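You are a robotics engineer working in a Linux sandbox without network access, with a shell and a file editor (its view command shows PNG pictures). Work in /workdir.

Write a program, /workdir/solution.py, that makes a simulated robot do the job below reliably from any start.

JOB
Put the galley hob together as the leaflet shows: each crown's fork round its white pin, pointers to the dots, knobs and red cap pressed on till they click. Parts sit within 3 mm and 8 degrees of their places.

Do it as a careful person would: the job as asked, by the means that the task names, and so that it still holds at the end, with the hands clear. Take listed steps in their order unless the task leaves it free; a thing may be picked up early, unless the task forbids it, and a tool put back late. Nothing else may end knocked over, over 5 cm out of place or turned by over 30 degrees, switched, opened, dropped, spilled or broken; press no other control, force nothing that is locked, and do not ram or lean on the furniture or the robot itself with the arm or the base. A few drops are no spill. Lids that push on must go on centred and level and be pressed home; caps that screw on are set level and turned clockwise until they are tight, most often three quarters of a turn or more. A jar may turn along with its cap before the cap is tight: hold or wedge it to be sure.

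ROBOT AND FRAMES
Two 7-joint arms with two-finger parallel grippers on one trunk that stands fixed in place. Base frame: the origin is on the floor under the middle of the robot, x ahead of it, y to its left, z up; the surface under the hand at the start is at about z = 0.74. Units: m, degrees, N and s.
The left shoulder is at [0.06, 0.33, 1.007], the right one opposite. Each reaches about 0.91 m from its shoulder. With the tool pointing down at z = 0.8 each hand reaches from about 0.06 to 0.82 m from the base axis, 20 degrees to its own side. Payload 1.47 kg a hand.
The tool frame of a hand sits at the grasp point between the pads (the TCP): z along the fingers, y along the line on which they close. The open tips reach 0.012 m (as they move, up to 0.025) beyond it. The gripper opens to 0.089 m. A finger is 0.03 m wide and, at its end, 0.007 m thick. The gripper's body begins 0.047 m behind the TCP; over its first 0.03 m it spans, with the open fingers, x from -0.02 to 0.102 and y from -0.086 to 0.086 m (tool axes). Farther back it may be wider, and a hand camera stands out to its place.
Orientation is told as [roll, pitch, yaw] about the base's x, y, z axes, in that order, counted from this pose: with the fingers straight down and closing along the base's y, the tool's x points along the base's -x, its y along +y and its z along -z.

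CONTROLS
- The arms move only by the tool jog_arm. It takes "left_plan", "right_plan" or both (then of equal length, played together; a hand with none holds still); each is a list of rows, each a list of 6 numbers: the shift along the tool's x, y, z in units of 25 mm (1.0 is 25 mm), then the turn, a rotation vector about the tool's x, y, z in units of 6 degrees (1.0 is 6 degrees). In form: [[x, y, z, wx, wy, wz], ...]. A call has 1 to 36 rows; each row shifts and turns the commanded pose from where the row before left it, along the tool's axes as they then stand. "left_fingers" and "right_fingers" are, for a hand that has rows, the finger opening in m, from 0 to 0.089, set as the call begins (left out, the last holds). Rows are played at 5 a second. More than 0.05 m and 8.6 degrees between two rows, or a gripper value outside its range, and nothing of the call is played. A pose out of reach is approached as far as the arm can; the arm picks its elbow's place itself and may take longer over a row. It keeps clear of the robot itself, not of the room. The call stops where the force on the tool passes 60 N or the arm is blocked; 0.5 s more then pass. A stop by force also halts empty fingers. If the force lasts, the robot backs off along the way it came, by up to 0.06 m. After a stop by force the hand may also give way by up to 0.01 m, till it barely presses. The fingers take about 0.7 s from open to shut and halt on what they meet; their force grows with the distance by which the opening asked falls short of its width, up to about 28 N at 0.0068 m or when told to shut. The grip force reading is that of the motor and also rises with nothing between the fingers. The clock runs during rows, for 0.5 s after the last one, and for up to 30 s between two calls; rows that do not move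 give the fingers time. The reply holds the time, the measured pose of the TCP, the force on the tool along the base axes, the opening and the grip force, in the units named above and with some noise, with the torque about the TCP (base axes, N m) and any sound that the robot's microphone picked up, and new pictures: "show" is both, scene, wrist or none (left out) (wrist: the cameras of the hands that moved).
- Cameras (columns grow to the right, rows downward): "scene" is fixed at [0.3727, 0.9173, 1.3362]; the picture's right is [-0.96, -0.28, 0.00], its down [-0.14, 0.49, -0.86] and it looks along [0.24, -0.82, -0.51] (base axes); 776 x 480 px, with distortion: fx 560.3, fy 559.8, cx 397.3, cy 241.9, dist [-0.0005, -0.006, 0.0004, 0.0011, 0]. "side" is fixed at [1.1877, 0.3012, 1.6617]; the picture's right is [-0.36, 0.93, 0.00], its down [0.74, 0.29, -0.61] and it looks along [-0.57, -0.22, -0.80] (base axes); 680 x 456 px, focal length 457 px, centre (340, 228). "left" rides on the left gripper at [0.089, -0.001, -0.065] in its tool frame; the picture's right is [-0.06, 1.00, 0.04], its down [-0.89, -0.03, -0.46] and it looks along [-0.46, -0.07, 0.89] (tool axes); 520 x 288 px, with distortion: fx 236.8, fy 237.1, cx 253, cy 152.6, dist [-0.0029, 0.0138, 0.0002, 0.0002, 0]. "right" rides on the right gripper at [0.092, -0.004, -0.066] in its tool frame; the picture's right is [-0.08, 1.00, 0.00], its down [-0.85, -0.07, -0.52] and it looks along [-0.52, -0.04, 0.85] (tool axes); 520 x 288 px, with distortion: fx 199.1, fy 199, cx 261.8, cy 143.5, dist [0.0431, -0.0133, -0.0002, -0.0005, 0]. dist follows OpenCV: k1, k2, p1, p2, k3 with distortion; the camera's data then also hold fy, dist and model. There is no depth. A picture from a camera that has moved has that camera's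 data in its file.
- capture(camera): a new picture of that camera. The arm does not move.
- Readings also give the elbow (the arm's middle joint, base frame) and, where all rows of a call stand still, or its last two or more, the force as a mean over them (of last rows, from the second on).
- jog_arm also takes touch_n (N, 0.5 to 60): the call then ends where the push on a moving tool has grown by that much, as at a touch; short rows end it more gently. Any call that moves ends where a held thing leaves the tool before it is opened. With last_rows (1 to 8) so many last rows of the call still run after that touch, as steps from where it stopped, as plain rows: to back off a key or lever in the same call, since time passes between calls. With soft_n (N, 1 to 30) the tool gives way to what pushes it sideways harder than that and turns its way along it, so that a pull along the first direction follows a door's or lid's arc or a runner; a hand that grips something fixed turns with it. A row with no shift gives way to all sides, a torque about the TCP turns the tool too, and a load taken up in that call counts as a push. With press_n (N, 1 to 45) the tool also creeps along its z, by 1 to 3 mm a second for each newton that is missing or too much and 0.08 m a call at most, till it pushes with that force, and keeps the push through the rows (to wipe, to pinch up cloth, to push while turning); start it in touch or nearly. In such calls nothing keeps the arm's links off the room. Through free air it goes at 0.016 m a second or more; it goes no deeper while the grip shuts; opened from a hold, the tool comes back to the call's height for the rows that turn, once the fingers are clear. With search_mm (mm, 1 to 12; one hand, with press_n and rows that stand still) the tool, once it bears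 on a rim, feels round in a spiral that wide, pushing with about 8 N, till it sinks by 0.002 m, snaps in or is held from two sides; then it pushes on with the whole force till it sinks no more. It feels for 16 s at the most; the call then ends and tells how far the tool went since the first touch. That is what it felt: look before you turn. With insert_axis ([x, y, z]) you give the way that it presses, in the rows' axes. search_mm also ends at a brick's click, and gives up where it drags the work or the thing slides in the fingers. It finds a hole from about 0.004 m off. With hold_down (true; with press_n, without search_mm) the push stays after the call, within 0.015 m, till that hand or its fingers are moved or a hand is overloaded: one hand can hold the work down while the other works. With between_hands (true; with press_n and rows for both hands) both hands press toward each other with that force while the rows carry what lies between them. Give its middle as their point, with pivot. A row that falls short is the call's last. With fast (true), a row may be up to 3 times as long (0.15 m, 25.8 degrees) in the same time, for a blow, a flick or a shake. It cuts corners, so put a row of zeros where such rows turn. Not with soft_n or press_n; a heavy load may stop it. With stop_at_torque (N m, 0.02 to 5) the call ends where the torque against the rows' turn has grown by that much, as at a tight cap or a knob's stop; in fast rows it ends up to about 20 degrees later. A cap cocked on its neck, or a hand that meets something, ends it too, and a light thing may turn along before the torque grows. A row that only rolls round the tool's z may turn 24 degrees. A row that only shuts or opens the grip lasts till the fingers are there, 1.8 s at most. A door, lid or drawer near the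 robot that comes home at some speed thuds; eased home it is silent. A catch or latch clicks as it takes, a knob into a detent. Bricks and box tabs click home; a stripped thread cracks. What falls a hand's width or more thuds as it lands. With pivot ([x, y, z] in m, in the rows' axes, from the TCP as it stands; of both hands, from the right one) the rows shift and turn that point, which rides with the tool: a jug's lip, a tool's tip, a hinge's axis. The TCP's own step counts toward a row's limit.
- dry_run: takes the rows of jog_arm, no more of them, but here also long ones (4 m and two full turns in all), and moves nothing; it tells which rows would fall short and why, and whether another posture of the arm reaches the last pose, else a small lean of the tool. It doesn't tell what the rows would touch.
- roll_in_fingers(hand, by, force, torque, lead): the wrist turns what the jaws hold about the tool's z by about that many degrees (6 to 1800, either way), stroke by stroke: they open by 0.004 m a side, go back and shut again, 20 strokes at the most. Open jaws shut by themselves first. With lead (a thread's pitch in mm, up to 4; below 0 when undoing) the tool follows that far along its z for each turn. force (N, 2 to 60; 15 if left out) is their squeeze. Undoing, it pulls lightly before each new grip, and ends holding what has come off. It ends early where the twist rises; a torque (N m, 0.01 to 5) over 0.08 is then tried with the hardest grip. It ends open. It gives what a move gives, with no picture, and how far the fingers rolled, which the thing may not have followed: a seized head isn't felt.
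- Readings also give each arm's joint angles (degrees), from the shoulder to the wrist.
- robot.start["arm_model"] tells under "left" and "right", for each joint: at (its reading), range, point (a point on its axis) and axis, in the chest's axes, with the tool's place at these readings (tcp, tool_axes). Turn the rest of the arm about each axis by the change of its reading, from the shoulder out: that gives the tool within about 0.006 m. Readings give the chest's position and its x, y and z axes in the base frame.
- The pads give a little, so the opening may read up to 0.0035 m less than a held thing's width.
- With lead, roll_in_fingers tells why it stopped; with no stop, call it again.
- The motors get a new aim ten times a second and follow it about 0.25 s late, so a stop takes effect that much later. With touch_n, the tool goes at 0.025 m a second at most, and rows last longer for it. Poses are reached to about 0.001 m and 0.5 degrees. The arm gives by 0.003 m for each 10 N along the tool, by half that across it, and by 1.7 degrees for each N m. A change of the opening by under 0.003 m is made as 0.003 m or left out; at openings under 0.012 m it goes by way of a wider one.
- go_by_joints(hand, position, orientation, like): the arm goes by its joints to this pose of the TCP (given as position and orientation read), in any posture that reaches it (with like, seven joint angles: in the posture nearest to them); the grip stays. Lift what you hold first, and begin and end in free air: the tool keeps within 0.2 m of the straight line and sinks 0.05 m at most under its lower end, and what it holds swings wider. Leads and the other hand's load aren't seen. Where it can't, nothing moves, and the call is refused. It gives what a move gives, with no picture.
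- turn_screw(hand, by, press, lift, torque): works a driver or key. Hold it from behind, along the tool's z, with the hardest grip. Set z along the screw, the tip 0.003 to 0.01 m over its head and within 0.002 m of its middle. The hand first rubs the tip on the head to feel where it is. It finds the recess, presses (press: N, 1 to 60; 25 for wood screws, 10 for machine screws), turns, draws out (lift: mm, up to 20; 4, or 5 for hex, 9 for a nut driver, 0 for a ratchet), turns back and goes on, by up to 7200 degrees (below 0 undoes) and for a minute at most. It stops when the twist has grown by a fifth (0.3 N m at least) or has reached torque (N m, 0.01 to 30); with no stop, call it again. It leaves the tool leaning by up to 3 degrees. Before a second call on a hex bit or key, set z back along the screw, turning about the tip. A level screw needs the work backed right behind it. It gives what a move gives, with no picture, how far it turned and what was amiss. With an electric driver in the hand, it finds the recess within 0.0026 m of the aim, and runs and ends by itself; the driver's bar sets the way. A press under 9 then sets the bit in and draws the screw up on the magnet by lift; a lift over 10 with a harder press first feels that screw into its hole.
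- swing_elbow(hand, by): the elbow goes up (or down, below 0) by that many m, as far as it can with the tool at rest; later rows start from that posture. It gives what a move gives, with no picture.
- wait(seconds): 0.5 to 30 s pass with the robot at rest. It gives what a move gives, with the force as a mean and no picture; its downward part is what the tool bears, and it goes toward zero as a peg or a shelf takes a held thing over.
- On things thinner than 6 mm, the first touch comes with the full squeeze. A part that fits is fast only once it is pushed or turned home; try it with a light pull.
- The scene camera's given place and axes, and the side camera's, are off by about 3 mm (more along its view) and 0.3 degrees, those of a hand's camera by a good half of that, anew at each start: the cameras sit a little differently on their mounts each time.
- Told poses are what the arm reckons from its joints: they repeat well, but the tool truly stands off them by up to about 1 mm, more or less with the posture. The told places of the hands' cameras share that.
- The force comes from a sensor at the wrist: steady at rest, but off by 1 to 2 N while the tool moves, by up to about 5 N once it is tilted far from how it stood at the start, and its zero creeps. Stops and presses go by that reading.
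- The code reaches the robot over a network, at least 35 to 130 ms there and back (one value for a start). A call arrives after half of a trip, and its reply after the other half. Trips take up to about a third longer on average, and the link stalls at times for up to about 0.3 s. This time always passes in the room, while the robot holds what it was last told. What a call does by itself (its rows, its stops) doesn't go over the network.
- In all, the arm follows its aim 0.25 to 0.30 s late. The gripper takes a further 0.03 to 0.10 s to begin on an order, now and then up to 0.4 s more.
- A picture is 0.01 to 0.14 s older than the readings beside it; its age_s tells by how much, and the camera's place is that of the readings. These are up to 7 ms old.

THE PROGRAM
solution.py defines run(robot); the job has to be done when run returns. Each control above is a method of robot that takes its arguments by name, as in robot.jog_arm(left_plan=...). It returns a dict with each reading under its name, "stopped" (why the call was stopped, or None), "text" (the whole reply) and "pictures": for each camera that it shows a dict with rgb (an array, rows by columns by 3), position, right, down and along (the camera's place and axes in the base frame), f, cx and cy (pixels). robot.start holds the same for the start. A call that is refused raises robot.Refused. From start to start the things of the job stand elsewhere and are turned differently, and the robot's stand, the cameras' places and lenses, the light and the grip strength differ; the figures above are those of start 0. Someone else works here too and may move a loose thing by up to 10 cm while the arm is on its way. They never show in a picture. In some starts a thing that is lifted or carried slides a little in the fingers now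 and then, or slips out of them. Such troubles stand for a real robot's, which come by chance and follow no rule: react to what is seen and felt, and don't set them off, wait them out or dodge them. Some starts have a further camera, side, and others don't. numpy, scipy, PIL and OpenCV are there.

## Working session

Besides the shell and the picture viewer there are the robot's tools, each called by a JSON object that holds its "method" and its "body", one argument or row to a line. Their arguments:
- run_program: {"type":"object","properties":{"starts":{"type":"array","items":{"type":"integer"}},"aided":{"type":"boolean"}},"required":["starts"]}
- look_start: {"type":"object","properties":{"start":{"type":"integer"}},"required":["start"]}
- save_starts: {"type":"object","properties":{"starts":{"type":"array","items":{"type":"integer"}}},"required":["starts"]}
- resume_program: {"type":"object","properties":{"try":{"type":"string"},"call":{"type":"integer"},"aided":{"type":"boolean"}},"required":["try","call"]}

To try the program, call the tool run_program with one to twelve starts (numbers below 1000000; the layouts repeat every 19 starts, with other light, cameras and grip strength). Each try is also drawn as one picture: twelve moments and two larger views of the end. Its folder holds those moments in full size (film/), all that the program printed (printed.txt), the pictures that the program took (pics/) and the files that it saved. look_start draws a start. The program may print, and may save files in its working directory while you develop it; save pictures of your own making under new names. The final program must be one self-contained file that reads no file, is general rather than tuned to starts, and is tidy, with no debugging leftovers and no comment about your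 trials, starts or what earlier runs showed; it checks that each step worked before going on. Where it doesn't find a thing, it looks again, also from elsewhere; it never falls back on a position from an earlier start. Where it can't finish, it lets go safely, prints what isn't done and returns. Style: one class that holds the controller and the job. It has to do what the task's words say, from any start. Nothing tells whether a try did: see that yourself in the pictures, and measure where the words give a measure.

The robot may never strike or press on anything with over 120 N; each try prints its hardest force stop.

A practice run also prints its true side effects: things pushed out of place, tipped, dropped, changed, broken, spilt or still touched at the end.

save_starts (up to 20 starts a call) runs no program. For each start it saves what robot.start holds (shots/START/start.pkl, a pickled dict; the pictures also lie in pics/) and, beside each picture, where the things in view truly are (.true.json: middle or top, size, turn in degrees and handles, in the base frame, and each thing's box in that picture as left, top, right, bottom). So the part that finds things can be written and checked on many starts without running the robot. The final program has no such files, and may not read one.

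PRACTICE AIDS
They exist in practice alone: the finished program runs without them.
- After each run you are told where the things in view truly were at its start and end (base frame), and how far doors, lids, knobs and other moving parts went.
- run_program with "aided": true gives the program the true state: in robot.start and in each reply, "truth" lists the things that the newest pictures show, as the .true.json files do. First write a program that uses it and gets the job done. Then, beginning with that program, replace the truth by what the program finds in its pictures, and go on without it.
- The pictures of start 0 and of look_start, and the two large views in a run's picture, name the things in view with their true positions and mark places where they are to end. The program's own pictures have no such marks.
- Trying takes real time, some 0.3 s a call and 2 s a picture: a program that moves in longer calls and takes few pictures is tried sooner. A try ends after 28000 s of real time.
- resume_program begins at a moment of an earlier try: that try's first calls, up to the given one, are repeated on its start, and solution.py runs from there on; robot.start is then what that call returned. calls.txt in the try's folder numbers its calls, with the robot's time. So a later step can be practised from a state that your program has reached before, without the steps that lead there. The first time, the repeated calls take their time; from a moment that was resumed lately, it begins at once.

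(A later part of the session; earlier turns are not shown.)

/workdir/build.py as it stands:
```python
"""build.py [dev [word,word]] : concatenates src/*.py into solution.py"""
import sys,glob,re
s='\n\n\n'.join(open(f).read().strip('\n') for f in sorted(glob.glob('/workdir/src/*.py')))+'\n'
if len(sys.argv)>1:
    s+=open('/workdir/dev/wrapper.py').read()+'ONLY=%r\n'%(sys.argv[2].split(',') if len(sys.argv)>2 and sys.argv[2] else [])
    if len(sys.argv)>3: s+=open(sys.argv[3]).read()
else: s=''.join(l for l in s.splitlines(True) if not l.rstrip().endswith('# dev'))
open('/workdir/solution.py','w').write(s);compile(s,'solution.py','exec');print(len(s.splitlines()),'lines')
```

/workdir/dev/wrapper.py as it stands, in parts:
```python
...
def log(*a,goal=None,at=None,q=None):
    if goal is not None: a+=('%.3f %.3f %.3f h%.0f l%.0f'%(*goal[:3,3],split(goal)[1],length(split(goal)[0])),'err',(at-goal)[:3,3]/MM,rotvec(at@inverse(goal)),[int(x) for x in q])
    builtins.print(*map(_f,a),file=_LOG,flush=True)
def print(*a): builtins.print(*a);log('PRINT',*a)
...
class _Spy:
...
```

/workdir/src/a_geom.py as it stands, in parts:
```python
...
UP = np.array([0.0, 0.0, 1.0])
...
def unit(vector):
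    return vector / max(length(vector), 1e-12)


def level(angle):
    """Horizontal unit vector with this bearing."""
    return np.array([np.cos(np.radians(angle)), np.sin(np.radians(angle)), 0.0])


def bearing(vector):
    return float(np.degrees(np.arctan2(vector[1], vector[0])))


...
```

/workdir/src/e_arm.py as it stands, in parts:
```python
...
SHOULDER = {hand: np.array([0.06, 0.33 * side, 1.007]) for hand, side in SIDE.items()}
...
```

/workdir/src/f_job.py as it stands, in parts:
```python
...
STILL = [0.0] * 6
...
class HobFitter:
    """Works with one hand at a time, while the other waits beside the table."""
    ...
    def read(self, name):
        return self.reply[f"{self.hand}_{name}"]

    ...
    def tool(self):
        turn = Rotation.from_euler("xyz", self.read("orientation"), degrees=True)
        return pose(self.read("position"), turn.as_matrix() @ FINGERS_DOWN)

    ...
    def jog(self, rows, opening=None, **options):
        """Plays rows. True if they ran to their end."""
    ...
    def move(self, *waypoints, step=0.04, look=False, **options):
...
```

```bash
cd /workdir && sed -n '356,390p' runs/008_start0/log.txt | cut -c1-230; for s in 0 2 3 5 33; do echo == $s; grep -E "touched|searched|heard" runs/008_start$s/log.txt | sed -e "s/'press_n'/p/" -e 's/jog_arm//' | cut -c1-150 | awk 'NR>6' | head -24; done
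```

```text
      move 0.581 0.450 0.820 h-74 l0 err [-0.54 -0.59 0.09] [0.10 0.03 -0.07] [-26 23 15 112 -8 45 -80]
     view 83
  last look [0.09 0.34 -0.12] 0.89
  joint est-true [0.41 0.43 0.11] yaw -0.6 tilt 1/0
      move 0.581 0.451 0.780 h-74 l1 err [-0.33 -1.30 -0.30] [0.26 -0.08 -0.26] [-28 28 16 113 -11 40 -79]
  gripped -0.17 [0.50 0.70 0.10]
      move 0.581 0.450 0.800 h-74 l0 err [-0.83 0.29 0.30] [0.00 0.00 0.00] [-28 26 16 112 -10 42 -80]
      move 0.580 0.450 0.848 h-74 l0 err [-0.50 -0.30 -0.50] [-0.03 0.10 -0.00] [-29 21 18 111 -7 48 -81]
      move 0.607 0.133 0.847 h-5 l0 err [-1.83 -0.25 0.26] [-0.01 0.10 -0.41] [8 29 13 98 -8 53 19]
     view 84
  in hand 0.95 [-0.14 0.29 -0.22 0.03 0.20 0.26] 0.85 [0.02 0.24 -0.41 0.02 0.29 0.90]
    held est-true [-0.33 -0.33 0.23] yaw 0.1 tilt 0/1
  local hob [-0.15 -0.02 -0.09]
      move 0.607 0.133 0.834 h-5 l0 err [-0.30 -0.12 -0.63] [0.00 -0.11 -0.15] [8 30 13 99 -8 51 19]
  entry est-true [0.28 0.06 0.03] yaw -0.4 tilt 0/1
    call 173 495.7 jog_arm {'touch_n': 3} stopped in row 11 (left hand): TOUCH {'stopped in row 11 (left hand)': "the force on the tool changed by as much as was asked; the commanded pose now lies on the row's line, as far along a
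      stop [0.00 0.20 0.50] 0.607 0.133 0.816 h-5 l0 err [-0.60 -0.42 8.94] [0.00 -0.11 -0.15] [8 31 13 99 -8 50 20]
  touched [-0.60 -0.42 0.94] [0.00 0.20 0.50] est-true [0.54 0.17 -1.31] yaw -0.3 tilt 0/1
    call 174 497.9 jog_arm {'press_n': 15}  
  pressed 15 False <0.6067 0.1326 0.8248 b-5.3 t179.9> [-6.10 3.60 14.3] [-5.87 3.27 13.4]
    call 175 500.1 jog_arm {'press_n': 30}  {'heard': 'snap'}
    TEXT 175 heard: snap
  pressed 30 False <0.6071 0.1326 0.8238 b-5.4 t179.9> [-14.3 6.40 29.2] [-13.7 6.61 27.8]
    call 176 502.4 jog_arm {'press_n': 45}  
  pressed 45 False <0.6094 0.1321 0.8236 b-5.4 t179.6> [-17.7 8.50 44.8] [-17.8 8.40 42.8]
      move 0.609 0.132 0.859 h-5 l0 err [-3.30 0.90 -29.3] [0.18 0.89 -0.00] [8 30 13 99 -8 51 19]
      move 0.619 0.124 0.906 h55 l0 err [-0.28 0.37 0.55] [-0.11 0.20 -0.04] [17 27 3 90 -1 62 76]
     view 85
      move 0.562 0.134 0.896 h-20 l25 err [0.56 0.07 0.20] [0.10 0.28 0.16] [8 6 12 132 -5 17 6]
     view 86
      move 0.595 0.134 0.906 h-95 l0 err [0.25 0.38 0.05] [0.02 0.20 0.26] [2 23 21 97 -9 60 -68]
     view 87
  measured left knob left <0.6086 0.1319 0.7893 b-4.2 t0.0> 0.81 est-true [-0.40 -0.10 -0.05] yaw 1.8 tilt 0/0
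  SEATED? left knob [0.06 -0.04 -0.69] 0.12 1.18
      move 0.609 0.132 0.852 h0 l0 err [-0.30 0.80 -0.29] [-0.20 0.20 -0.10] [15 28 4 98 -2 53 21]
== 0
  touched [0.56 0.34 -0.06] [-0.20 0.10 0.20] est-true [-0.20 -0.26 0.64] tilt 0/0
  touched [-0.21 0.04 0.21] [0.20 0.20 -2.20] est-true [0.88 0.47 0.31] yaw -0.3 tilt 0/0
  touched [-0.22 -0.24 0.24] [0.10 -0.60 -1.60] est-true [0.23 -0.23 -0.58] yaw -0.2 tilt 0/0
  touched [-0.60 -0.42 0.94] [0.00 0.20 0.50] est-true [0.54 0.17 -1.31] yaw -0.3 tilt 0/1
    call 175 500.1  {p: 30}  {'heard': 'snap'}
    TEXT 175 heard: snap
    call 195 550.8  {}  {'heard': 'pop'}
    TEXT 195 heard: pop
  touched [-0.31 0.95 8.49] [0.40 0.50 -0.10] est-true [-0.20 -0.01 -9.09] yaw -0.2 tilt 0/2
  searched [-2.11 -1.55 0.39] [-0.60 0.50 0.90] est-true [0.80 1.99 -1.09] yaw -0.2 tilt 0/1
    call 201 565.6  {p: 30}  {'heard': 'snap'}
    TEXT 201 heard: snap
    call 212 593.9  {}  {'heard': 'pop'}
    TEXT 212 heard: pop
  touched [0.86 -0.01 9.11] [-0.10 0.80 0.40] est-true [-1.01 0.33 -8.98] yaw -0.3 tilt 0/1
  searched [-1.84 -1.61 9.21] [1.10 -1.80 7.60] est-true [1.99 2.33 -8.98] yaw 0.7 tilt 0/0
  touched [-0.58 0.97 8.22] [0.40 0.50 0.40] est-true [0.29 -1.24 -8.33] yaw -0.2 tilt 0/1
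  searched [-3.78 -1.03 -0.08] [-0.20 0.00 0.90] est-true [3.29 0.76 -0.33] yaw -0.2 tilt 0/0
    call 222 631.3  {p: 30}  {'heard': 'snap'}
    TEXT 222 heard: snap
  touched [0.76 -0.65 2.33] [1.10 -1.50 0.00] est-true [-0.92 0.52 -3.20] yaw -0.1 tilt 0/1
    call 242 686.2  {p: 30}  {'heard': 'snap'}
    TEXT 242 heard: snap
  touched [1.15 -1.26 17.1] [2.00 0.90 -14.9] est-true [-1.18 0.97 -17.2] yaw 0.8 tilt 0/5
== 2
  searched [-4.17 -1.11 -0.61] [-0.10 -0.30 -0.40] est-true [4.41 -0.05 -0.04] yaw -0.8 tilt 0/1
  touched [0.22 -0.32 10.1] [0.00 0.10 0.70] est-true [-0.28 -0.23 -11.0] yaw 0.2 tilt 0/2
  searched [-2.88 -0.72 -0.98] [0.00 0.20 0.10] est-true [3.72 -0.23 -0.05] yaw 0.2 tilt 0/0
  touched [-0.92 0.27 0.22] [0.30 0.40 0.00] est-true [0.98 -0.14 0.09] tilt 0/0
  touched [1.08 -0.69 0.06] [0.10 -0.60 0.90] est-true [-0.57 -0.10 1.11] tilt 0/0
  touched [0.08 -0.34 1.08] [0.20 0.10 0.70] est-true [-0.89 0.12 0.65] tilt 0/0
  touched [1.81 6.34 8.13] [1.20 1.80 -1.60] est-true [-2.46 -9.02 -4.98] yaw 0.2 tilt 0/4
  searched [6.11 8.74 -0.77] [0.00 0.50 6.10] est-true [-5.46 -10.0 0.02] yaw 1.2 tilt 0/0
  touched [0.42 -0.49 0.56] [-0.40 0.30 -2.00] est-true [-0.39 -0.07 -0.04] yaw 0.2 tilt 0/0
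  touched [-0.44 -0.36 5.03] [0.10 -0.20 -4.10] est-true [0.83 -0.43 -5.30] yaw 0.2 tilt 0/0
  searched [-2.34 -1.16 -0.47] [0.10 0.20 -1.50] est-true [2.83 0.57 -0.30] yaw 0.2 tilt 0/0
  touched [0.40 0.92 8.93] [0.10 -0.30 1.20] est-true [-0.67 -1.32 -9.59] yaw -0.7 tilt 0/1
  searched [-3.00 0.22 0.33] [0.20 -0.10 1.70] est-true [2.33 -0.32 -0.59] yaw -0.7 tilt 0/1
    call 233 687.3  {p: 45}  {'heard': 'snap'}
    TEXT 233 heard: snap
  touched [-0.71 0.86 9.27] [2.10 -0.80 -16.6] est-true [1.20 -1.60 -8.70] yaw 0.3 tilt 0/3
  searched [-3.01 1.56 0.87] [-5.10 2.20 -6.70] est-true [3.20 -1.60 0.30] yaw -0.7 tilt 0/0
  touched [-0.71 0.96 5.79] [2.90 -0.40 -16.9] est-true [1.51 -0.77 -4.87] yaw 0.3 tilt 0/2
  searched [-0.31 0.86 0.99] [-0.90 5.80 -10.9] est-true [0.51 -1.77 0.13] yaw 0.3 tilt 0/0
  touched [0.04 1.27 7.11] [1.60 -1.60 -17.0] est-true [0.64 -1.88 -6.60] yaw 0.3 tilt 0/2
  searched [1.14 4.77 0.71] [-1.90 -1.50 -9.70] est-true [-1.36 -4.88 0.40] yaw 1.3 tilt 0/0
  touched [-1.41 0.08 7.83] [3.50 -1.00 -16.9] est-true [1.99 0.07 -7.81] yaw 0.3 tilt 0/2
  searched [-2.71 2.08 0.43] [-2.00 -2.80 -9.60] est-true [2.99 -2.93 0.19] yaw 0.3 tilt 0/0
  touched [-0.06 -0.29 11.0] [0.10 0.70 0.30] est-true [0.78 -0.14 -10.7] yaw -0.9 tilt 0/1
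== 3
  touched [0.18 -0.07 0.33] [-0.70 0.40 -1.40] est-true [-0.33 0.10 -0.46] yaw 0.0 tilt 0/0
  touched [-0.35 -0.46 1.24] [0.50 0.50 0.60] est-true [0.11 -0.15 -1.32] yaw -0.0 tilt 0/1
    call 163 453.3  {p: 45}  {'heard': 'snap'}
    TEXT 163 heard: snap
  touched [0.61 2.27 5.34] [2.60 -1.30 -14.1] est-true [-0.87 -2.25 -5.46] yaw 0.0 tilt 0/2
  searched [2.21 3.77 0.24] [1.20 4.70 -8.10] est-true [-2.87 -4.25 0.54] yaw 0.0 tilt 0/0
  touched [1.25 2.15 9.73] [2.90 -1.50 -14.4] est-true [-1.12 -2.11 -8.60] yaw 0.0 tilt 0/3
  searched [-1.45 2.95 0.73] [0.70 -1.10 -13.2] est-true [0.88 -3.11 0.40] yaw 0.0 tilt 0/0
  touched [-0.73 1.07 7.24] [2.50 -1.10 -14.2] est-true [0.57 -1.30 -7.42] yaw -1.0 tilt 0/2
  searched [-2.63 1.57 -0.06] [1.40 -1.40 -13.2] est-true [1.57 -2.30 0.58] yaw -1.0 tilt 0/0
  touched [0.71 0.51 0.82] [-0.10 0.10 1.10] est-true [-0.91 -0.20 -1.31] yaw 0.1 tilt 0/0
    call 244 669.7  {p: 45}  {'heard': 'snap'}
    TEXT 244 heard: snap
  touched [-0.60 -2.75 7.73] [3.00 1.20 -13.9] est-true [0.51 2.12 -8.37] yaw 0.0 tilt 0/2
  searched [-3.10 -2.95 -0.97] [1.70 1.50 -13.4] est-true [2.51 2.12 0.63] yaw 0.0 tilt 0/0
  touched [1.95 -1.28 18.0] [0.10 -0.80 -12.9] est-true [-0.29 1.45 -18.3] yaw 1.0 tilt 0/5
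  searched [-2.45 -3.28 -0.57] [2.00 0.70 -12.9] est-true [1.71 3.45 0.71] yaw 0.0 tilt 0/0
  touched [0.94 -1.26 0.98] [1.10 -1.10 1.30] est-true [-0.91 1.20 -1.33] tilt 0/1
    call 311 839.6  {p: 30}  {'heard': 'snap'}
    TEXT 311 heard: snap
  touched [-1.24 2.72 5.64] [4.60 1.90 -14.1] est-true [1.61 -2.99 -4.16] tilt 0/1
  searched [-5.24 0.72 1.44] [3.30 -3.10 -6.00] est-true [5.61 -0.99 0.84] tilt 0/0
  touched [-0.73 1.55 1.77] [1.50 -0.40 -13.0] est-true [1.28 -0.42 0.84] tilt 0/0
== 5
  touched [0.68 -0.16 0.22] [-0.10 -0.40 -4.20] est-true [-2.06 -0.43 1.00] yaw -0.4 tilt 0/0
  touched [0.45 0.24 0.10] [-1.00 -0.40 -2.00] est-true [-0.12 -0.27 0.31] yaw 0.6 tilt 0/0
  touched [0.51 -0.13 1.50] [-0.20 -0.30 0.80] est-true [-0.63 0.81 -0.68] yaw 0.6 tilt 0/1
    call 177 510.0  {p: 30}  {'heard': 'snap'}
    TEXT 177 heard: snap
    call 187 535.2  {}  {'heard': 'pop'}
    TEXT 187 heard: pop
  touched [0.27 -0.49 1.63] [-0.20 -0.70 0.70] est-true [-0.38 0.97 -0.60] yaw 0.7 tilt 0/0
    call 193 546.5  {p: 30}  {'heard': 'snap'}
    TEXT 193 heard: snap
    call 203 571.7  {}  {'heard': 'pop'}
    TEXT 203 heard: pop
  touched [-0.72 -0.00 11.0] [0.20 -0.90 0.60] est-true [0.64 -0.35 -9.52] yaw 0.7 tilt 0/1
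  searched [0.88 -0.30 2.18] [1.70 -1.50 1.70] est-true [-0.36 0.65 -0.52] yaw 0.7 tilt 0/2
    call 209 589.4  {p: 30}  {'heard': 'snap'}
    TEXT 209 heard: snap
    call 219 615.5  {}  {'heard': 'pop'}
    TEXT 219 heard: pop
  touched [0.47 0.10 1.00] [-0.10 -1.30 0.50] est-true [-0.57 -0.93 -0.19] yaw -0.2 tilt 0/1
    call 224 626.6  {p: 30}  {'heard': 'snap'}
    TEXT 224 heard: snap
    call 235 653.0  {}  {'heard': 'pop'}
    TEXT 235 heard: pop
  touched [1.01 -0.21 9.22] [0.30 -0.70 0.10] est-true [-0.89 0.48 -7.44] yaw -0.1 tilt 0/1
== 33
  touched [-0.52 0.12 -0.40] [0.00 0.00 -3.40] est-true [-0.16 0.42 0.38] yaw -0.1 tilt 0/0
  touched [0.49 0.31 1.30] [0.20 0.30 0.40] est-true [-0.43 0.08 -0.93] yaw -0.1 tilt 0/1
    call 192 556.6  {p: 30}  {'heard': 'snap'}
    TEXT 192 heard: snap
  touched [0.08 0.14 0.91] [0.10 0.20 0.20] est-true [-0.63 0.15 -0.83] yaw -0.1 tilt 0/1
    call 221 632.1  {p: 45}  {'heard': 'snap'}
    TEXT 221 heard: snap
  touched [0.95 -0.03 -0.79] [1.20 0.20 0.60] est-true [-1.34 -0.03 0.72] tilt 28/28
  touched [-0.55 0.60 10.2] [0.50 0.30 0.20] est-true [0.83 -0.18 -10.0] tilt 0/1
  searched [1.75 -1.10 1.10] [0.30 0.50 1.90] est-true [-2.17 0.82 -1.05] tilt 0/0
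    call 273 781.7  {p: 15}  {'heard': 'snap'}
    TEXT 273 heard: snap
    call 276 788.0  {'left_fingers': 0.0312}  {'heard': 'pop'}
    TEXT 276 heard: pop
  touched [0.40 -0.70 10.0] [0.50 0.60 0.30] est-true [-0.08 0.92 -9.97] tilt 0/2
  searched [3.20 -1.50 1.11] [0.10 0.70 1.20] est-true [-3.08 1.92 -0.97] tilt 0/1
    call 291 828.4  {p: 15}  {'heard': 'snap'}
    TEXT 291 heard: snap
  touched [-0.49 -1.16 4.66] [-2.00 -1.10 -11.9] est-true [3.85 0.82 0.17] tilt 0/0
  searched [-1.09 7.44 4.26] [-9.70 -2.40 -4.30] est-true [4.85 -8.18 1.17] tilt 0/0
  touched [-0.45 0.20 4.27] [1.70 1.10 -12.8] est-true [3.83 -1.17 0.19] tilt 0/0
  searched [3.45 0.80 4.07] [3.80 4.90 -11.7] est-true [-0.17 -1.17 1.19] tilt 0/0
  touched [-1.81 -3.41 15.2] [1.10 -2.20 -12.8] est-true [5.71 3.31 -9.77] tilt 0/3
  searched [-5.01 -3.91 4.48] [1.40 0.00 -13.0] est-true [8.71 3.31 0.23] tilt 0/0
```

```bash
cd /workdir && cat > dev/x1.py <<'EOF'

def run(robot):
    _R[0]=_Spy(robot);j=HobFitter(_R[0]);j.hand='left'
    def show(tag): print(tag,j.read('position'),j.read('orientation'),j.read('contact_force'),j.read('torque'),j.reply.get('heard'),(j.reply.get('stopped') or '')[:60], j.reply['clock'])
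    show('start');T0=j.tool
    def axis(slope):
        r=level(bearing(j.tool[:3,3]-SHOULDER[j.hand]));return (unit(-UP-slope*r)@j.tool[:3,:3]).tolist()
    def back():
        j.jog([STILL]);show(' still');j.aims[j.hand]=j.tool;j.move(T0);show(' back')
    for slope in (0,0.15,0.3):
        j.jog([STILL]*8,press_n=12,insert_axis=axis(slope));show('slope %.2f'%slope);back()
    j.jog([STILL]*8,press_n=12,soft_n=1.5,insert_axis=axis(0));show('soft');back()
    j.jog([STILL]*12,press_n=30,soft_n=2,insert_axis=axis(0.2));show('soft30');back()
    j.jog([STILL]*12,press_n=45,soft_n=2,insert_axis=axis(0.2));show('soft45');back()
    j.jog([STILL]*12,press_n=45,insert_axis=axis(0.2));show('45');print(j.reply['text'])
    j.jog([STILL],opening=0.025);show('open')
    j.jog([[0,0,-1,0,0,0]]);show('up')
    for i in range(14):
        d=np.array([0.0003,0.00017,0])@j.tool[:3,:3]*(1 if i<8 else -1)
        j.jog([[*(d/0.025),0.03*(1 if i<8 else -1),0,0]]);print(j.read('position'),j.read('orientation'))
EOF
python3 build.py dev "" dev/x1.py
```

```text
1356 lines
```

{"method": "resume_program", "body": {
  "try": "008_start0",
  "call": 173,
  "aided": true
}}

```text
start 0: the program ran to its end; ended at 538 s after 35 calls; force stops 0; side effects: hob small knob is still touched; picture: runs/009_start0/film.png
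truly, at the start (base frame, m): large burner crown middle [0.604, -0.418, 0.753], turned 31.0 degrees; large burner cap middle [0.59, -0.337, 0.753], turned -5.0 degrees; pan support middle [0.738, -0.289, 0.769], turned 172.0 degrees; small burner crown middle [0.644, 0.298, 0.757], turned -75.0 degrees; small burner cap middle [0.776, 0.455, 0.753], turned 145.0 degrees; pan support middle [0.791, 0.326, 0.769], turned 74.0 degrees; control knob middle [0.465, -0.304, 0.752], turned -154.0 degrees; control knob middle [0.581, 0.45, 0.757], turned -163.0 degrees; igniter cap middle [0.516, -0.114, 0.754], turned 1.0 degrees; hob pan middle [0.694, 0.029, 0.778], turned -95.0 degrees; hob kit board middle [0.682, 0.03, 0.743], turned -95.0 degrees; light bulb box middle [0.782, -0.568, 0.799], turned 54.0 degrees
truly, at the end (base frame, m): large burner crown middle [0.729, 0.121, 0.799], turned -95.0 degrees; large burner cap middle [0.735, 0.121, 0.811], turned 22.0 degrees; pan support middle [0.716, -0.068, 0.81], turned 175.0 degrees; small burner crown middle [0.712, -0.068, 0.799], turned -96.0 degrees; small burner cap middle [0.717, -0.068, 0.811], turned 93.0 degrees; pan support middle [0.734, 0.121, 0.81], turned 85.0 degrees; control knob middle [0.465, -0.304, 0.752], turned -154.0 degrees; control knob middle [0.605, 0.133, 0.801], turned -95.0 degrees; igniter cap middle [0.515, -0.114, 0.754], turned 1.0 degrees; hob pan middle [0.694, 0.029, 0.778], turned -95.0 degrees; hob kit board middle [0.682, 0.03, 0.743], turned -95.0 degrees; hob leaflet middle [0.969, -0.036, 0.873], turned -93.0 degrees
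, -0.4, 10.6] [-0.05, -0.08, -0.01] None  511.1
soft30 [0.6063, 0.1332, 0.8236] [0.2, 0.6, 174.6] [4.9, -0.9, 29.2] [0.06, -0.06, 0.02] snap  514.1
 still [0.6063, 0.1332, 0.8236] [0.2, 0.6, 174.7] [4.9, -0.9, 29.3] [0.07, -0.05, 0.01] None  514.9
 back [0.6064, 0.1332, 0.8236] [0.1, 0.3, 174.7] [5.5, -1.4, 25.3] [-0.1, -0.51, -0.03] None  515.9
soft45 [0.6064, 0.1332, 0.8236] [0.1, -0.1, 174.7] [-1.3, 0.2, 0.7] [-0.04, 0.03, -0.01] None stopped in row 12 (left hand): the arm was blocked; the comm 519.4
 still [0.6064, 0.1332, 0.8236] [0.1, -0.1, 174.7] [-2.5, 0.5, 1.5] [-0.05, 0.01, 0.0] None  520.2
 back [0.6064, 0.1332, 0.8236] [0.1, 0.0, 174.7] [0.8, -0.2, -1.8] [-0.06, -0.01, -0.01] None  521.0
45 [0.6065, 0.1331, 0.8234] [0.0, 0.5, 174.6] [-15.2, 6.7, 49.2] [0.16, 0.8, -0.04] None  524.0
clock: 524.0
left_position: [0.6065, 0.1331, 0.8234]
left_orientation: [0.0, 0.5, 174.6]
left_contact_force: [-15.2, 6.7, 49.2]
left_mean force: [-11.63, 5.02, 37.09]
left_torque: [0.16, 0.8, -0.04]
left_gripper_width: 0.0115
left_grip_force: 27.9
left_joint angles: [8.7, 31.1, 12.8, 100.1, -8.8, 49.4, 20.1]
left_elbow: [0.251, 0.2887, 1.2309]
right_position: [0.3764, -0.5488, 1.0293]
right_orientation: [-0.2, 0.3, 145.0]
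right_contact_force: [0.1, -0.2, 0.3]
right_mean force: [0.02, -0.1, 0.28]
right_torque: [0.04, 0.01, 0.01]
right_gripper_width: 0.089
right_grip_force: 0.1
right_joint angles: [-39.1, -18.2, 3.9, 125.2, 1.5, 72.8, -0.9]
right_elbow: [0.0299, -0.3011, 1.3019]
left joints allow a turn about the tool's z of: [220.0, -190.0]
chest position: [-0.0013, -0.0001, 1.0071]
chest axes: [[1.0, 0.0, 0.0013], [0.0, 1.0, 0.0001], [-0.0013, -0.0001, 1.0]]
stops so far: 1
open [0.6065, 0.1332, 0.8235] [0.0, 0.4, 174.6] [-0.2, 0.6, 0.2] [-0.07, -0.06, -0.01] None  525.9
up [0.6058, 0.1337, 0.8235] [0.2, 0.7, 174.5] [5.2, -1.2, 7.4] [-0.11, -0.1, -0.01] None  526.7
[0.6057, 0.1338, 0.8235] [0.2, 0.7, 174.6]
[0.6057, 0.1338, 0.8235] [0.2, 0.7, 174.6]
[0.6057, 0.1337, 0.8235] [-0.1, 0.7, 174.6]
[0.6057, 0.1338, 0.8235] [-0.1, 0.6, 174.6]
[0.6056, 0.1338, 0.8235] [-0.3, 0.6, 174.6]
[0.6056, 0.1337, 0.8236] [-0.4, 0.6, 174.6]
[0.6056, 0.1336, 0.8236] [-0.6, 0.5, 174.6]
[0.6057, 0.1335, 0.8237] [-0.7, 0.4, 174.6]
[0.6057, 0.1335, 0.8237] [-0.7, 0.4, 174.6]
[0.6057, 0.1336, 0.8236] [-0.5, 0.4, 174.6]
[0.6056, 0.1336, 0.8236] [-0.5, 0.5, 174.6]
[0.6055, 0.1337, 0.8235] [-0.2, 0.7, 174.6]
[0.6055, 0.1337, 0.8235] [-0.2, 0.7, 174.6]
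[0.6055, 0.1337, 0.8235] [0.0, 0.5, 174.7]
```

```bash
cd /workdir && head -14 runs/009_start0/printed.txt; grep -E "call" runs/009_start0/log.txt | cut -c1-420 | tail -5
```

```text
start [0.6065, 0.133, 0.825] [0.0, -0.3, 174.6] [0.0, 0.2, 0.5] [-0.02, 0.0, 0.0] None stopped in row 11 (left hand): the force on the tool changed 495.7
slope 0.00 [0.607, 0.1328, 0.8247] [0.0, -0.1, 174.7] [-4.4, 2.8, 11.1] [0.02, 0.13, -0.01] None  497.9
 still [0.607, 0.1327, 0.8247] [0.0, -0.1, 174.7] [-4.4, 2.7, 11.1] [0.03, 0.13, -0.01] None  498.7
 back [0.607, 0.1328, 0.8247] [0.0, 0.0, 174.6] [-3.6, 1.5, 10.4] [0.02, 0.09, 0.0] None  499.5
slope 0.15 [0.607, 0.1328, 0.8247] [0.0, 0.1, 174.7] [-3.4, 2.0, 13.3] [0.02, 0.09, -0.01] None  501.8
 still [0.607, 0.1328, 0.8247] [0.0, 0.1, 174.7] [-3.3, 2.0, 13.3] [0.03, 0.09, -0.01] None  502.6
 back [0.6072, 0.1327, 0.8248] [0.0, -0.4, 174.7] [-1.3, 1.4, 11.0] [-0.01, 0.03, 0.0] None  503.4
slope 0.30 [0.6072, 0.1328, 0.8247] [0.0, -0.4, 174.6] [-1.7, 0.6, 12.6] [-0.01, 0.05, 0.0] None  505.6
 still [0.6073, 0.1328, 0.8247] [0.0, -0.4, 174.6] [-1.7, 0.7, 12.7] [-0.02, 0.04, 0.0] None  506.4
 back [0.6072, 0.1328, 0.8248] [0.0, -0.2, 174.7] [-0.4, 0.6, 11.9] [0.0, 0.0, 0.0] None  507.2
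soft [0.6071, 0.1327, 0.8248] [0.0, -0.2, 174.7] [-0.4, 0.6, 11.8] [-0.01, 0.01, 0.0] None  509.4
 still [0.6071, 0.1327, 0.8248] [0.0, -0.2, 174.7] [-0.3, 0.5, 11.8] [0.01, 0.02, 0.0] None  510.3
 back [0.6068, 0.1328, 0.8248] [0.1, 0.0, 174.7] [1.7, -0.4, 10.6] [-0.05, -0.08, -0.01] None  511.1
soft30 [0.6063, 0.1332, 0.8236] [0.2, 0.6, 174.6] [4.9, -0.9, 29.2] [0.06, -0.06, 0.02] snap  514.1
    call 31 534.9 jog_arm {}  {'stops so far': 1}
    call 32 535.8 jog_arm {}  {'stops so far': 1}
    call 33 536.6 jog_arm {}  {'stops so far': 1}
    call 34 537.4 jog_arm {}  {'stops so far': 1}
    call 35 538.2 jog_arm {}  {'stops so far': 1}
```

```bash
cd /workdir && cat > dev/x1.py <<'EOF'

def run(robot):
    _R[0]=_Spy(robot);j=HobFitter(_R[0]);j.hand='left'
    def show(tag): log('X',tag,str(j.read('position')),str(j.read('orientation')),str(j.read('contact_force')),j.reply.get('heard'),(j.reply.get('stopped') or '')[:260], j.reply['clock'])
    show('start');T0=j.tool
    def axis(slope):
        r=level(bearing(j.tool[:3,3]-SHOULDER[j.hand]));return (unit(-UP-slope*r)@j.tool[:3,:3]).tolist()
    for slope,f,soft in ((0,12,None),(0.15,12,None),(0.3,12,None),(0,12,1.5),(0.25,12,1.5),(0.25,30,None),(0.25,45,None),(0.25,45,3)):
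        k=dict(soft_n=soft) if soft else {}
        j.jog([STILL]*8,press_n=f,insert_axis=axis(slope),**k);show('slope %.2f %s %s'%(slope,f,soft))
        j.jog([STILL]*8,press_n=1,insert_axis=axis(slope),**k);show('   ease')
    j.jog([STILL],opening=0.025);show('open')
    j.jog([[0,0,-1,0,0,0]]);show('up')
    for i in range(14):
        d=np.array([0.0003,0.00017,0])@j.tool[:3,:3]*(1 if i<8 else -1)
        j.jog([[*(d/0.025),0.03*(1 if i<8 else -1),0,0]]);log('X',str(j.read('position')),str(j.read('orientation')))
EOF
python3 build.py dev "" dev/x1.py
```

```text
1352 lines
```

{"method": "resume_program", "body": {
  "try": "008_start0",
  "call": 173,
  "aided": true
}}

```text
start 0: the program ran to its end; ended at 545 s after 32 calls; force stops 0; side effects: the hand isn't clear of hob small knob; picture: runs/010_start0/film.png
truly, at the start (base frame, m): large burner crown middle [0.604, -0.418, 0.753], turned 31.0 degrees; large burner cap middle [0.59, -0.337, 0.753], turned -5.0 degrees; pan support middle [0.738, -0.289, 0.769], turned 172.0 degrees; small burner crown middle [0.644, 0.298, 0.757], turned -75.0 degrees; small burner cap middle [0.776, 0.455, 0.753], turned 145.0 degrees; pan support middle [0.791, 0.326, 0.769], turned 74.0 degrees; control knob middle [0.465, -0.304, 0.752], turned -154.0 degrees; control knob middle [0.581, 0.45, 0.757], turned -163.0 degrees; igniter cap middle [0.516, -0.114, 0.754], turned 1.0 degrees; hob pan middle [0.694, 0.029, 0.778], turned -95.0 degrees; hob kit board middle [0.682, 0.03, 0.743], turned -95.0 degrees; light bulb box middle [0.782, -0.568, 0.799], turned 54.0 degrees
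truly, at the end (base frame, m): large burner crown middle [0.727, 0.122, 0.799], turned -95.0 degrees; large burner cap middle [0.733, 0.121, 0.811], turned 23.0 degrees; pan support middle [0.715, -0.068, 0.81], turned 175.0 degrees; small burner crown middle [0.71, -0.068, 0.799], turned -95.0 degrees; small burner cap middle [0.716, -0.068, 0.811], turned 93.0 degrees; pan support middle [0.732, 0.122, 0.81], turned 85.0 degrees; control knob middle [0.465, -0.304, 0.752], turned -154.0 degrees; control knob middle [0.604, 0.133, 0.801], turned -95.0 degrees; igniter cap middle [0.514, -0.114, 0.754], turned 1.0 degrees; hob pan middle [0.692, 0.03, 0.778], turned -95.0 degrees; hob kit board middle [0.68, 0.031, 0.743], turned -95.0 degrees; hob leaflet middle [0.969, -0.036, 0.873], turned -93.0 degrees
```

```bash
cd /workdir && grep "^X" runs/010_start0/log.txt | cut -c1-330
```

```text
X start [0.6065, 0.133, 0.825] [0.0, -0.3, 174.6] [0.0, 0.2, 0.5] None stopped in row 11 (left hand): the force on the tool changed by as much as was asked; the commanded pose now lies on the row's line, as far along as the tool got 495.7
X slope 0.00 12 None [0.607, 0.1328, 0.8247] [0.0, -0.1, 174.7] [-4.4, 2.8, 11.1] None  497.9
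X    ease [0.6064, 0.1327, 0.8249] [0.0, -0.2, 174.6] [0.2, 0.3, 1.9] None  500.1
X slope 0.15 12 None [0.6069, 0.1327, 0.8247] [0.0, 0.1, 174.6] [-2.8, 1.4, 12.5] None  502.4
X    ease [0.6064, 0.133, 0.825] [0.0, -0.3, 174.6] [-0.2, -0.1, 0.5] None  504.6
X slope 0.30 12 None [0.6064, 0.1327, 0.8247] [0.1, 0.4, 174.6] [-0.1, 0.3, 12.0] None  506.8
X    ease [0.6064, 0.1331, 0.825] [0.0, -0.3, 174.6] [0.3, 0.0, 0.5] None  509.1
X slope 0.00 12 1.5 [0.6068, 0.1328, 0.8247] [0.1, 0.3, 174.6] [-1.5, 0.4, 12.5] None  511.3
X    ease [0.6062, 0.1332, 0.8249] [0.1, 0.1, 174.6] [0.2, 0.4, 2.2] None  513.5
X slope 0.25 12 1.5 [0.6059, 0.1333, 0.8247] [0.2, 0.6, 174.6] [0.3, 0.6, 12.3] None  515.7
X    ease [0.6061, 0.1333, 0.8249] [0.1, 0.1, 174.6] [1.0, -0.1, 0.5] None  517.9
X slope 0.25 30 None [0.6061, 0.1333, 0.8236] [0.3, 0.8, 174.6] [-5.4, 2.7, 32.4] snap  520.1
X    ease [0.6062, 0.1333, 0.8236] [0.3, 0.5, 174.6] [3.2, -0.2, 0.5] None  522.3
X slope 0.25 45 None [0.6061, 0.1333, 0.8235] [0.4, 1.0, 174.6] [-9.6, 5.8, 49.0] None  524.5
X    ease [0.6063, 0.1332, 0.8236] [0.3, 0.6, 174.6] [0.0, 1.1, 0.2] None  526.8
X slope 0.25 45 3 [0.6062, 0.1332, 0.8235] [0.3, 0.7, 174.6] [5.8, -1.8, 42.2] None  529.0
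X    ease [0.6044, 0.1334, 0.8236] [0.0, 0.4, 174.7] [3.8, -1.1, 1.9] None  531.2
X open [0.6043, 0.1334, 0.8235] [0.0, 0.4, 174.7] [-0.2, 0.3, -0.5] None  532.6
X up [0.6022, 0.1346, 0.8455] [-0.3, -0.3, 174.7] [0.2, 0.3, -0.7] None  533.5
X [0.6025, 0.1345, 0.8455] [-0.3, -0.3, 174.7]
X [0.6033, 0.1352, 0.8458] [-0.3, -0.3, 174.7]
X [0.6033, 0.1354, 0.8458] [-0.3, -0.3, 174.7]
X [0.6033, 0.1352, 0.8459] [-1.0, 0.0, 174.7]
X [0.6042, 0.1358, 0.8458] [-1.0, 0.0, 174.7]
X [0.604, 0.1354, 0.8457] [-1.4, -0.2, 174.7]
X [0.6051, 0.1356, 0.846] [-1.4, -0.1, 174.7]
X [0.6052, 0.1358, 0.8458] [-1.4, -0.2, 174.7]
X [0.6052, 0.1358, 0.8458] [-1.4, -0.2, 174.7]
X [0.6045, 0.1355, 0.8459] [-1.4, -0.1, 174.7]
X [0.6045, 0.1356, 0.846] [-0.9, 0.0, 174.7]
X [0.6044, 0.1357, 0.8459] [-1.0, 0.0, 174.7]
X [0.6031, 0.1353, 0.846] [-1.0, 0.0, 174.7]
X [0.6032, 0.1355, 0.846] [-0.3, -0.3, 174.7]
```

```bash
cd /workdir
n=$(grep -n "passed\|60 N\|blocked" runs/008_start2/log.txt | head -1 | cut -d: -f1); sed -n "$((n-9)),$((n+3))p" runs/008_start2/log.txt | cut -c1-200; grep -n "touched \[1.81" -B14 runs/008_start2/log.txt | cut -c1-170
```

```text
      move 0.575 0.013 0.835 h-114 l0 err [-0.23 0.09 -0.84] [-0.06 0.14 0.28] [20 34 13 92 -9 54 -75]
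  entry est-true [0.06 0.57 -1.42] tilt 0/5
    call 557 1673.5 jog_arm {'touch_n': 3} stopped in row 12 (left hand): TOUCH {'stopped in row 12 (left hand)': "the force on the tool changed by as much as was asked; the commanded pose now lies on
      stop [0.80 0.30 0.60] 0.575 0.013 0.817 h-114 l0 err [-0.33 -0.31 9.88] [-0.06 0.14 0.28] [20 35 13 92 -10 53 -75]
  touched [-0.33 -0.31 1.88] [0.80 0.30 0.60] est-true [0.35 0.51 -2.61] tilt 0/5
    call 558 1675.7 jog_arm {'press_n': 15}  
  pressed 15 False <0.5772 0.0086 0.8214 b-113.4 t179.1> [-1.80 -1.20 13.7] [-1.14 -0.0700 10.9]
    call 559 1677.9 jog_arm {'press_n': 30}  
  pressed 30 False <0.5780 0.0078 0.8165 b-113.4 t178.7> [-6.60 1.90 29.4] [-5.68 1.55 25.7]
    call 560 1679.9 jog_arm {'press_n': 45} stopped in row 8 (left hand): the force on the tool passed its limit at 68 N (the readings are from after the stop) {'stops so far': '1, the hardest at 68 N
  pressed 45 False <0.5817 0.0061 0.8143 b-113.5 t178.1> [1.10 -0.60 1.80] [-11.7 5.98 41.7]
    call 561 1680.9 jog_arm {'left_fingers': 0.0305}  {'stops so far': '1, the hardest at 68 N'}
    call 562 1682.1 jog_arm {}  {'stops so far': '1, the hardest at 68 N'}
374-      move 0.712 0.421 0.808 h-77 l8 err [0.65 0.03 0.27] [0.27 0.11 -0.05] [-18 47 12 75 -1 57 -86]
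375-  gripped -0.12 [0.00 -0.10 0.40]
376-      move 0.713 0.421 0.829 h-77 l8 err [0.20 0.20 0.30] [0.37 0.19 -0.01] [-18 46 12 74 -1 60 -85]
377-      move 0.713 0.421 0.949 h-77 l8 err [-0.10 -0.40 -0.30] [-0.02 0.10 -0.01] [-18 41 13 62 -1 76 -84]
378-      move 0.691 0.169 0.872 h-84 l8 err [-0.59 0.59 0.43] [0.08 -0.07 -0.13] [0 39 17 78 -4 60 -68]
379-     view 83
380-  in hand 0.39 [-0.07 0.08 0.22 0.04 -0.91 0.01] 0.83 [-0.22 0.15 -0.89 0.11 -11.1 0.09]
381-    held est-true [0.04 -0.56 0.34] yaw 0.1 tilt 11/11
382-  local hob [-1.82 0.06 -0.18]
383-    call 179 526.9 jog_arm {'touch_n': 6} stopped in row 4 (left hand): TOUCH {'stopped in row 4 (left hand)': "the force on the tool changed by as much as was asked;
384-      stop [1.00 1.10 -1.60] 0.689 0.172 0.858 h-84 l19 err [2.11 5.84 0.51] [0.70 -0.23 -0.08] [-8 39 22 84 4 53 -77]
385-  entry est-true [-0.27 -1.74 2.97] yaw 0.1 tilt 1/5
386-    call 180 528.5 jog_arm {'touch_n': 3} stopped in row 5 (left hand): TOUCH {'stopped in row 5 (left hand)': "the force on the tool changed by as much as was asked;
387-      stop [1.20 1.80 -1.60] 0.689 0.172 0.841 h-84 l19 err [1.81 6.34 16.1] [0.90 -0.21 0.02] [-8 39 22 84 4 52 -77]
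388:  touched [1.81 6.34 8.13] [1.20 1.80 -1.60] est-true [-2.46 -9.02 -4.98] yaw 0.2 tilt 0/4
```

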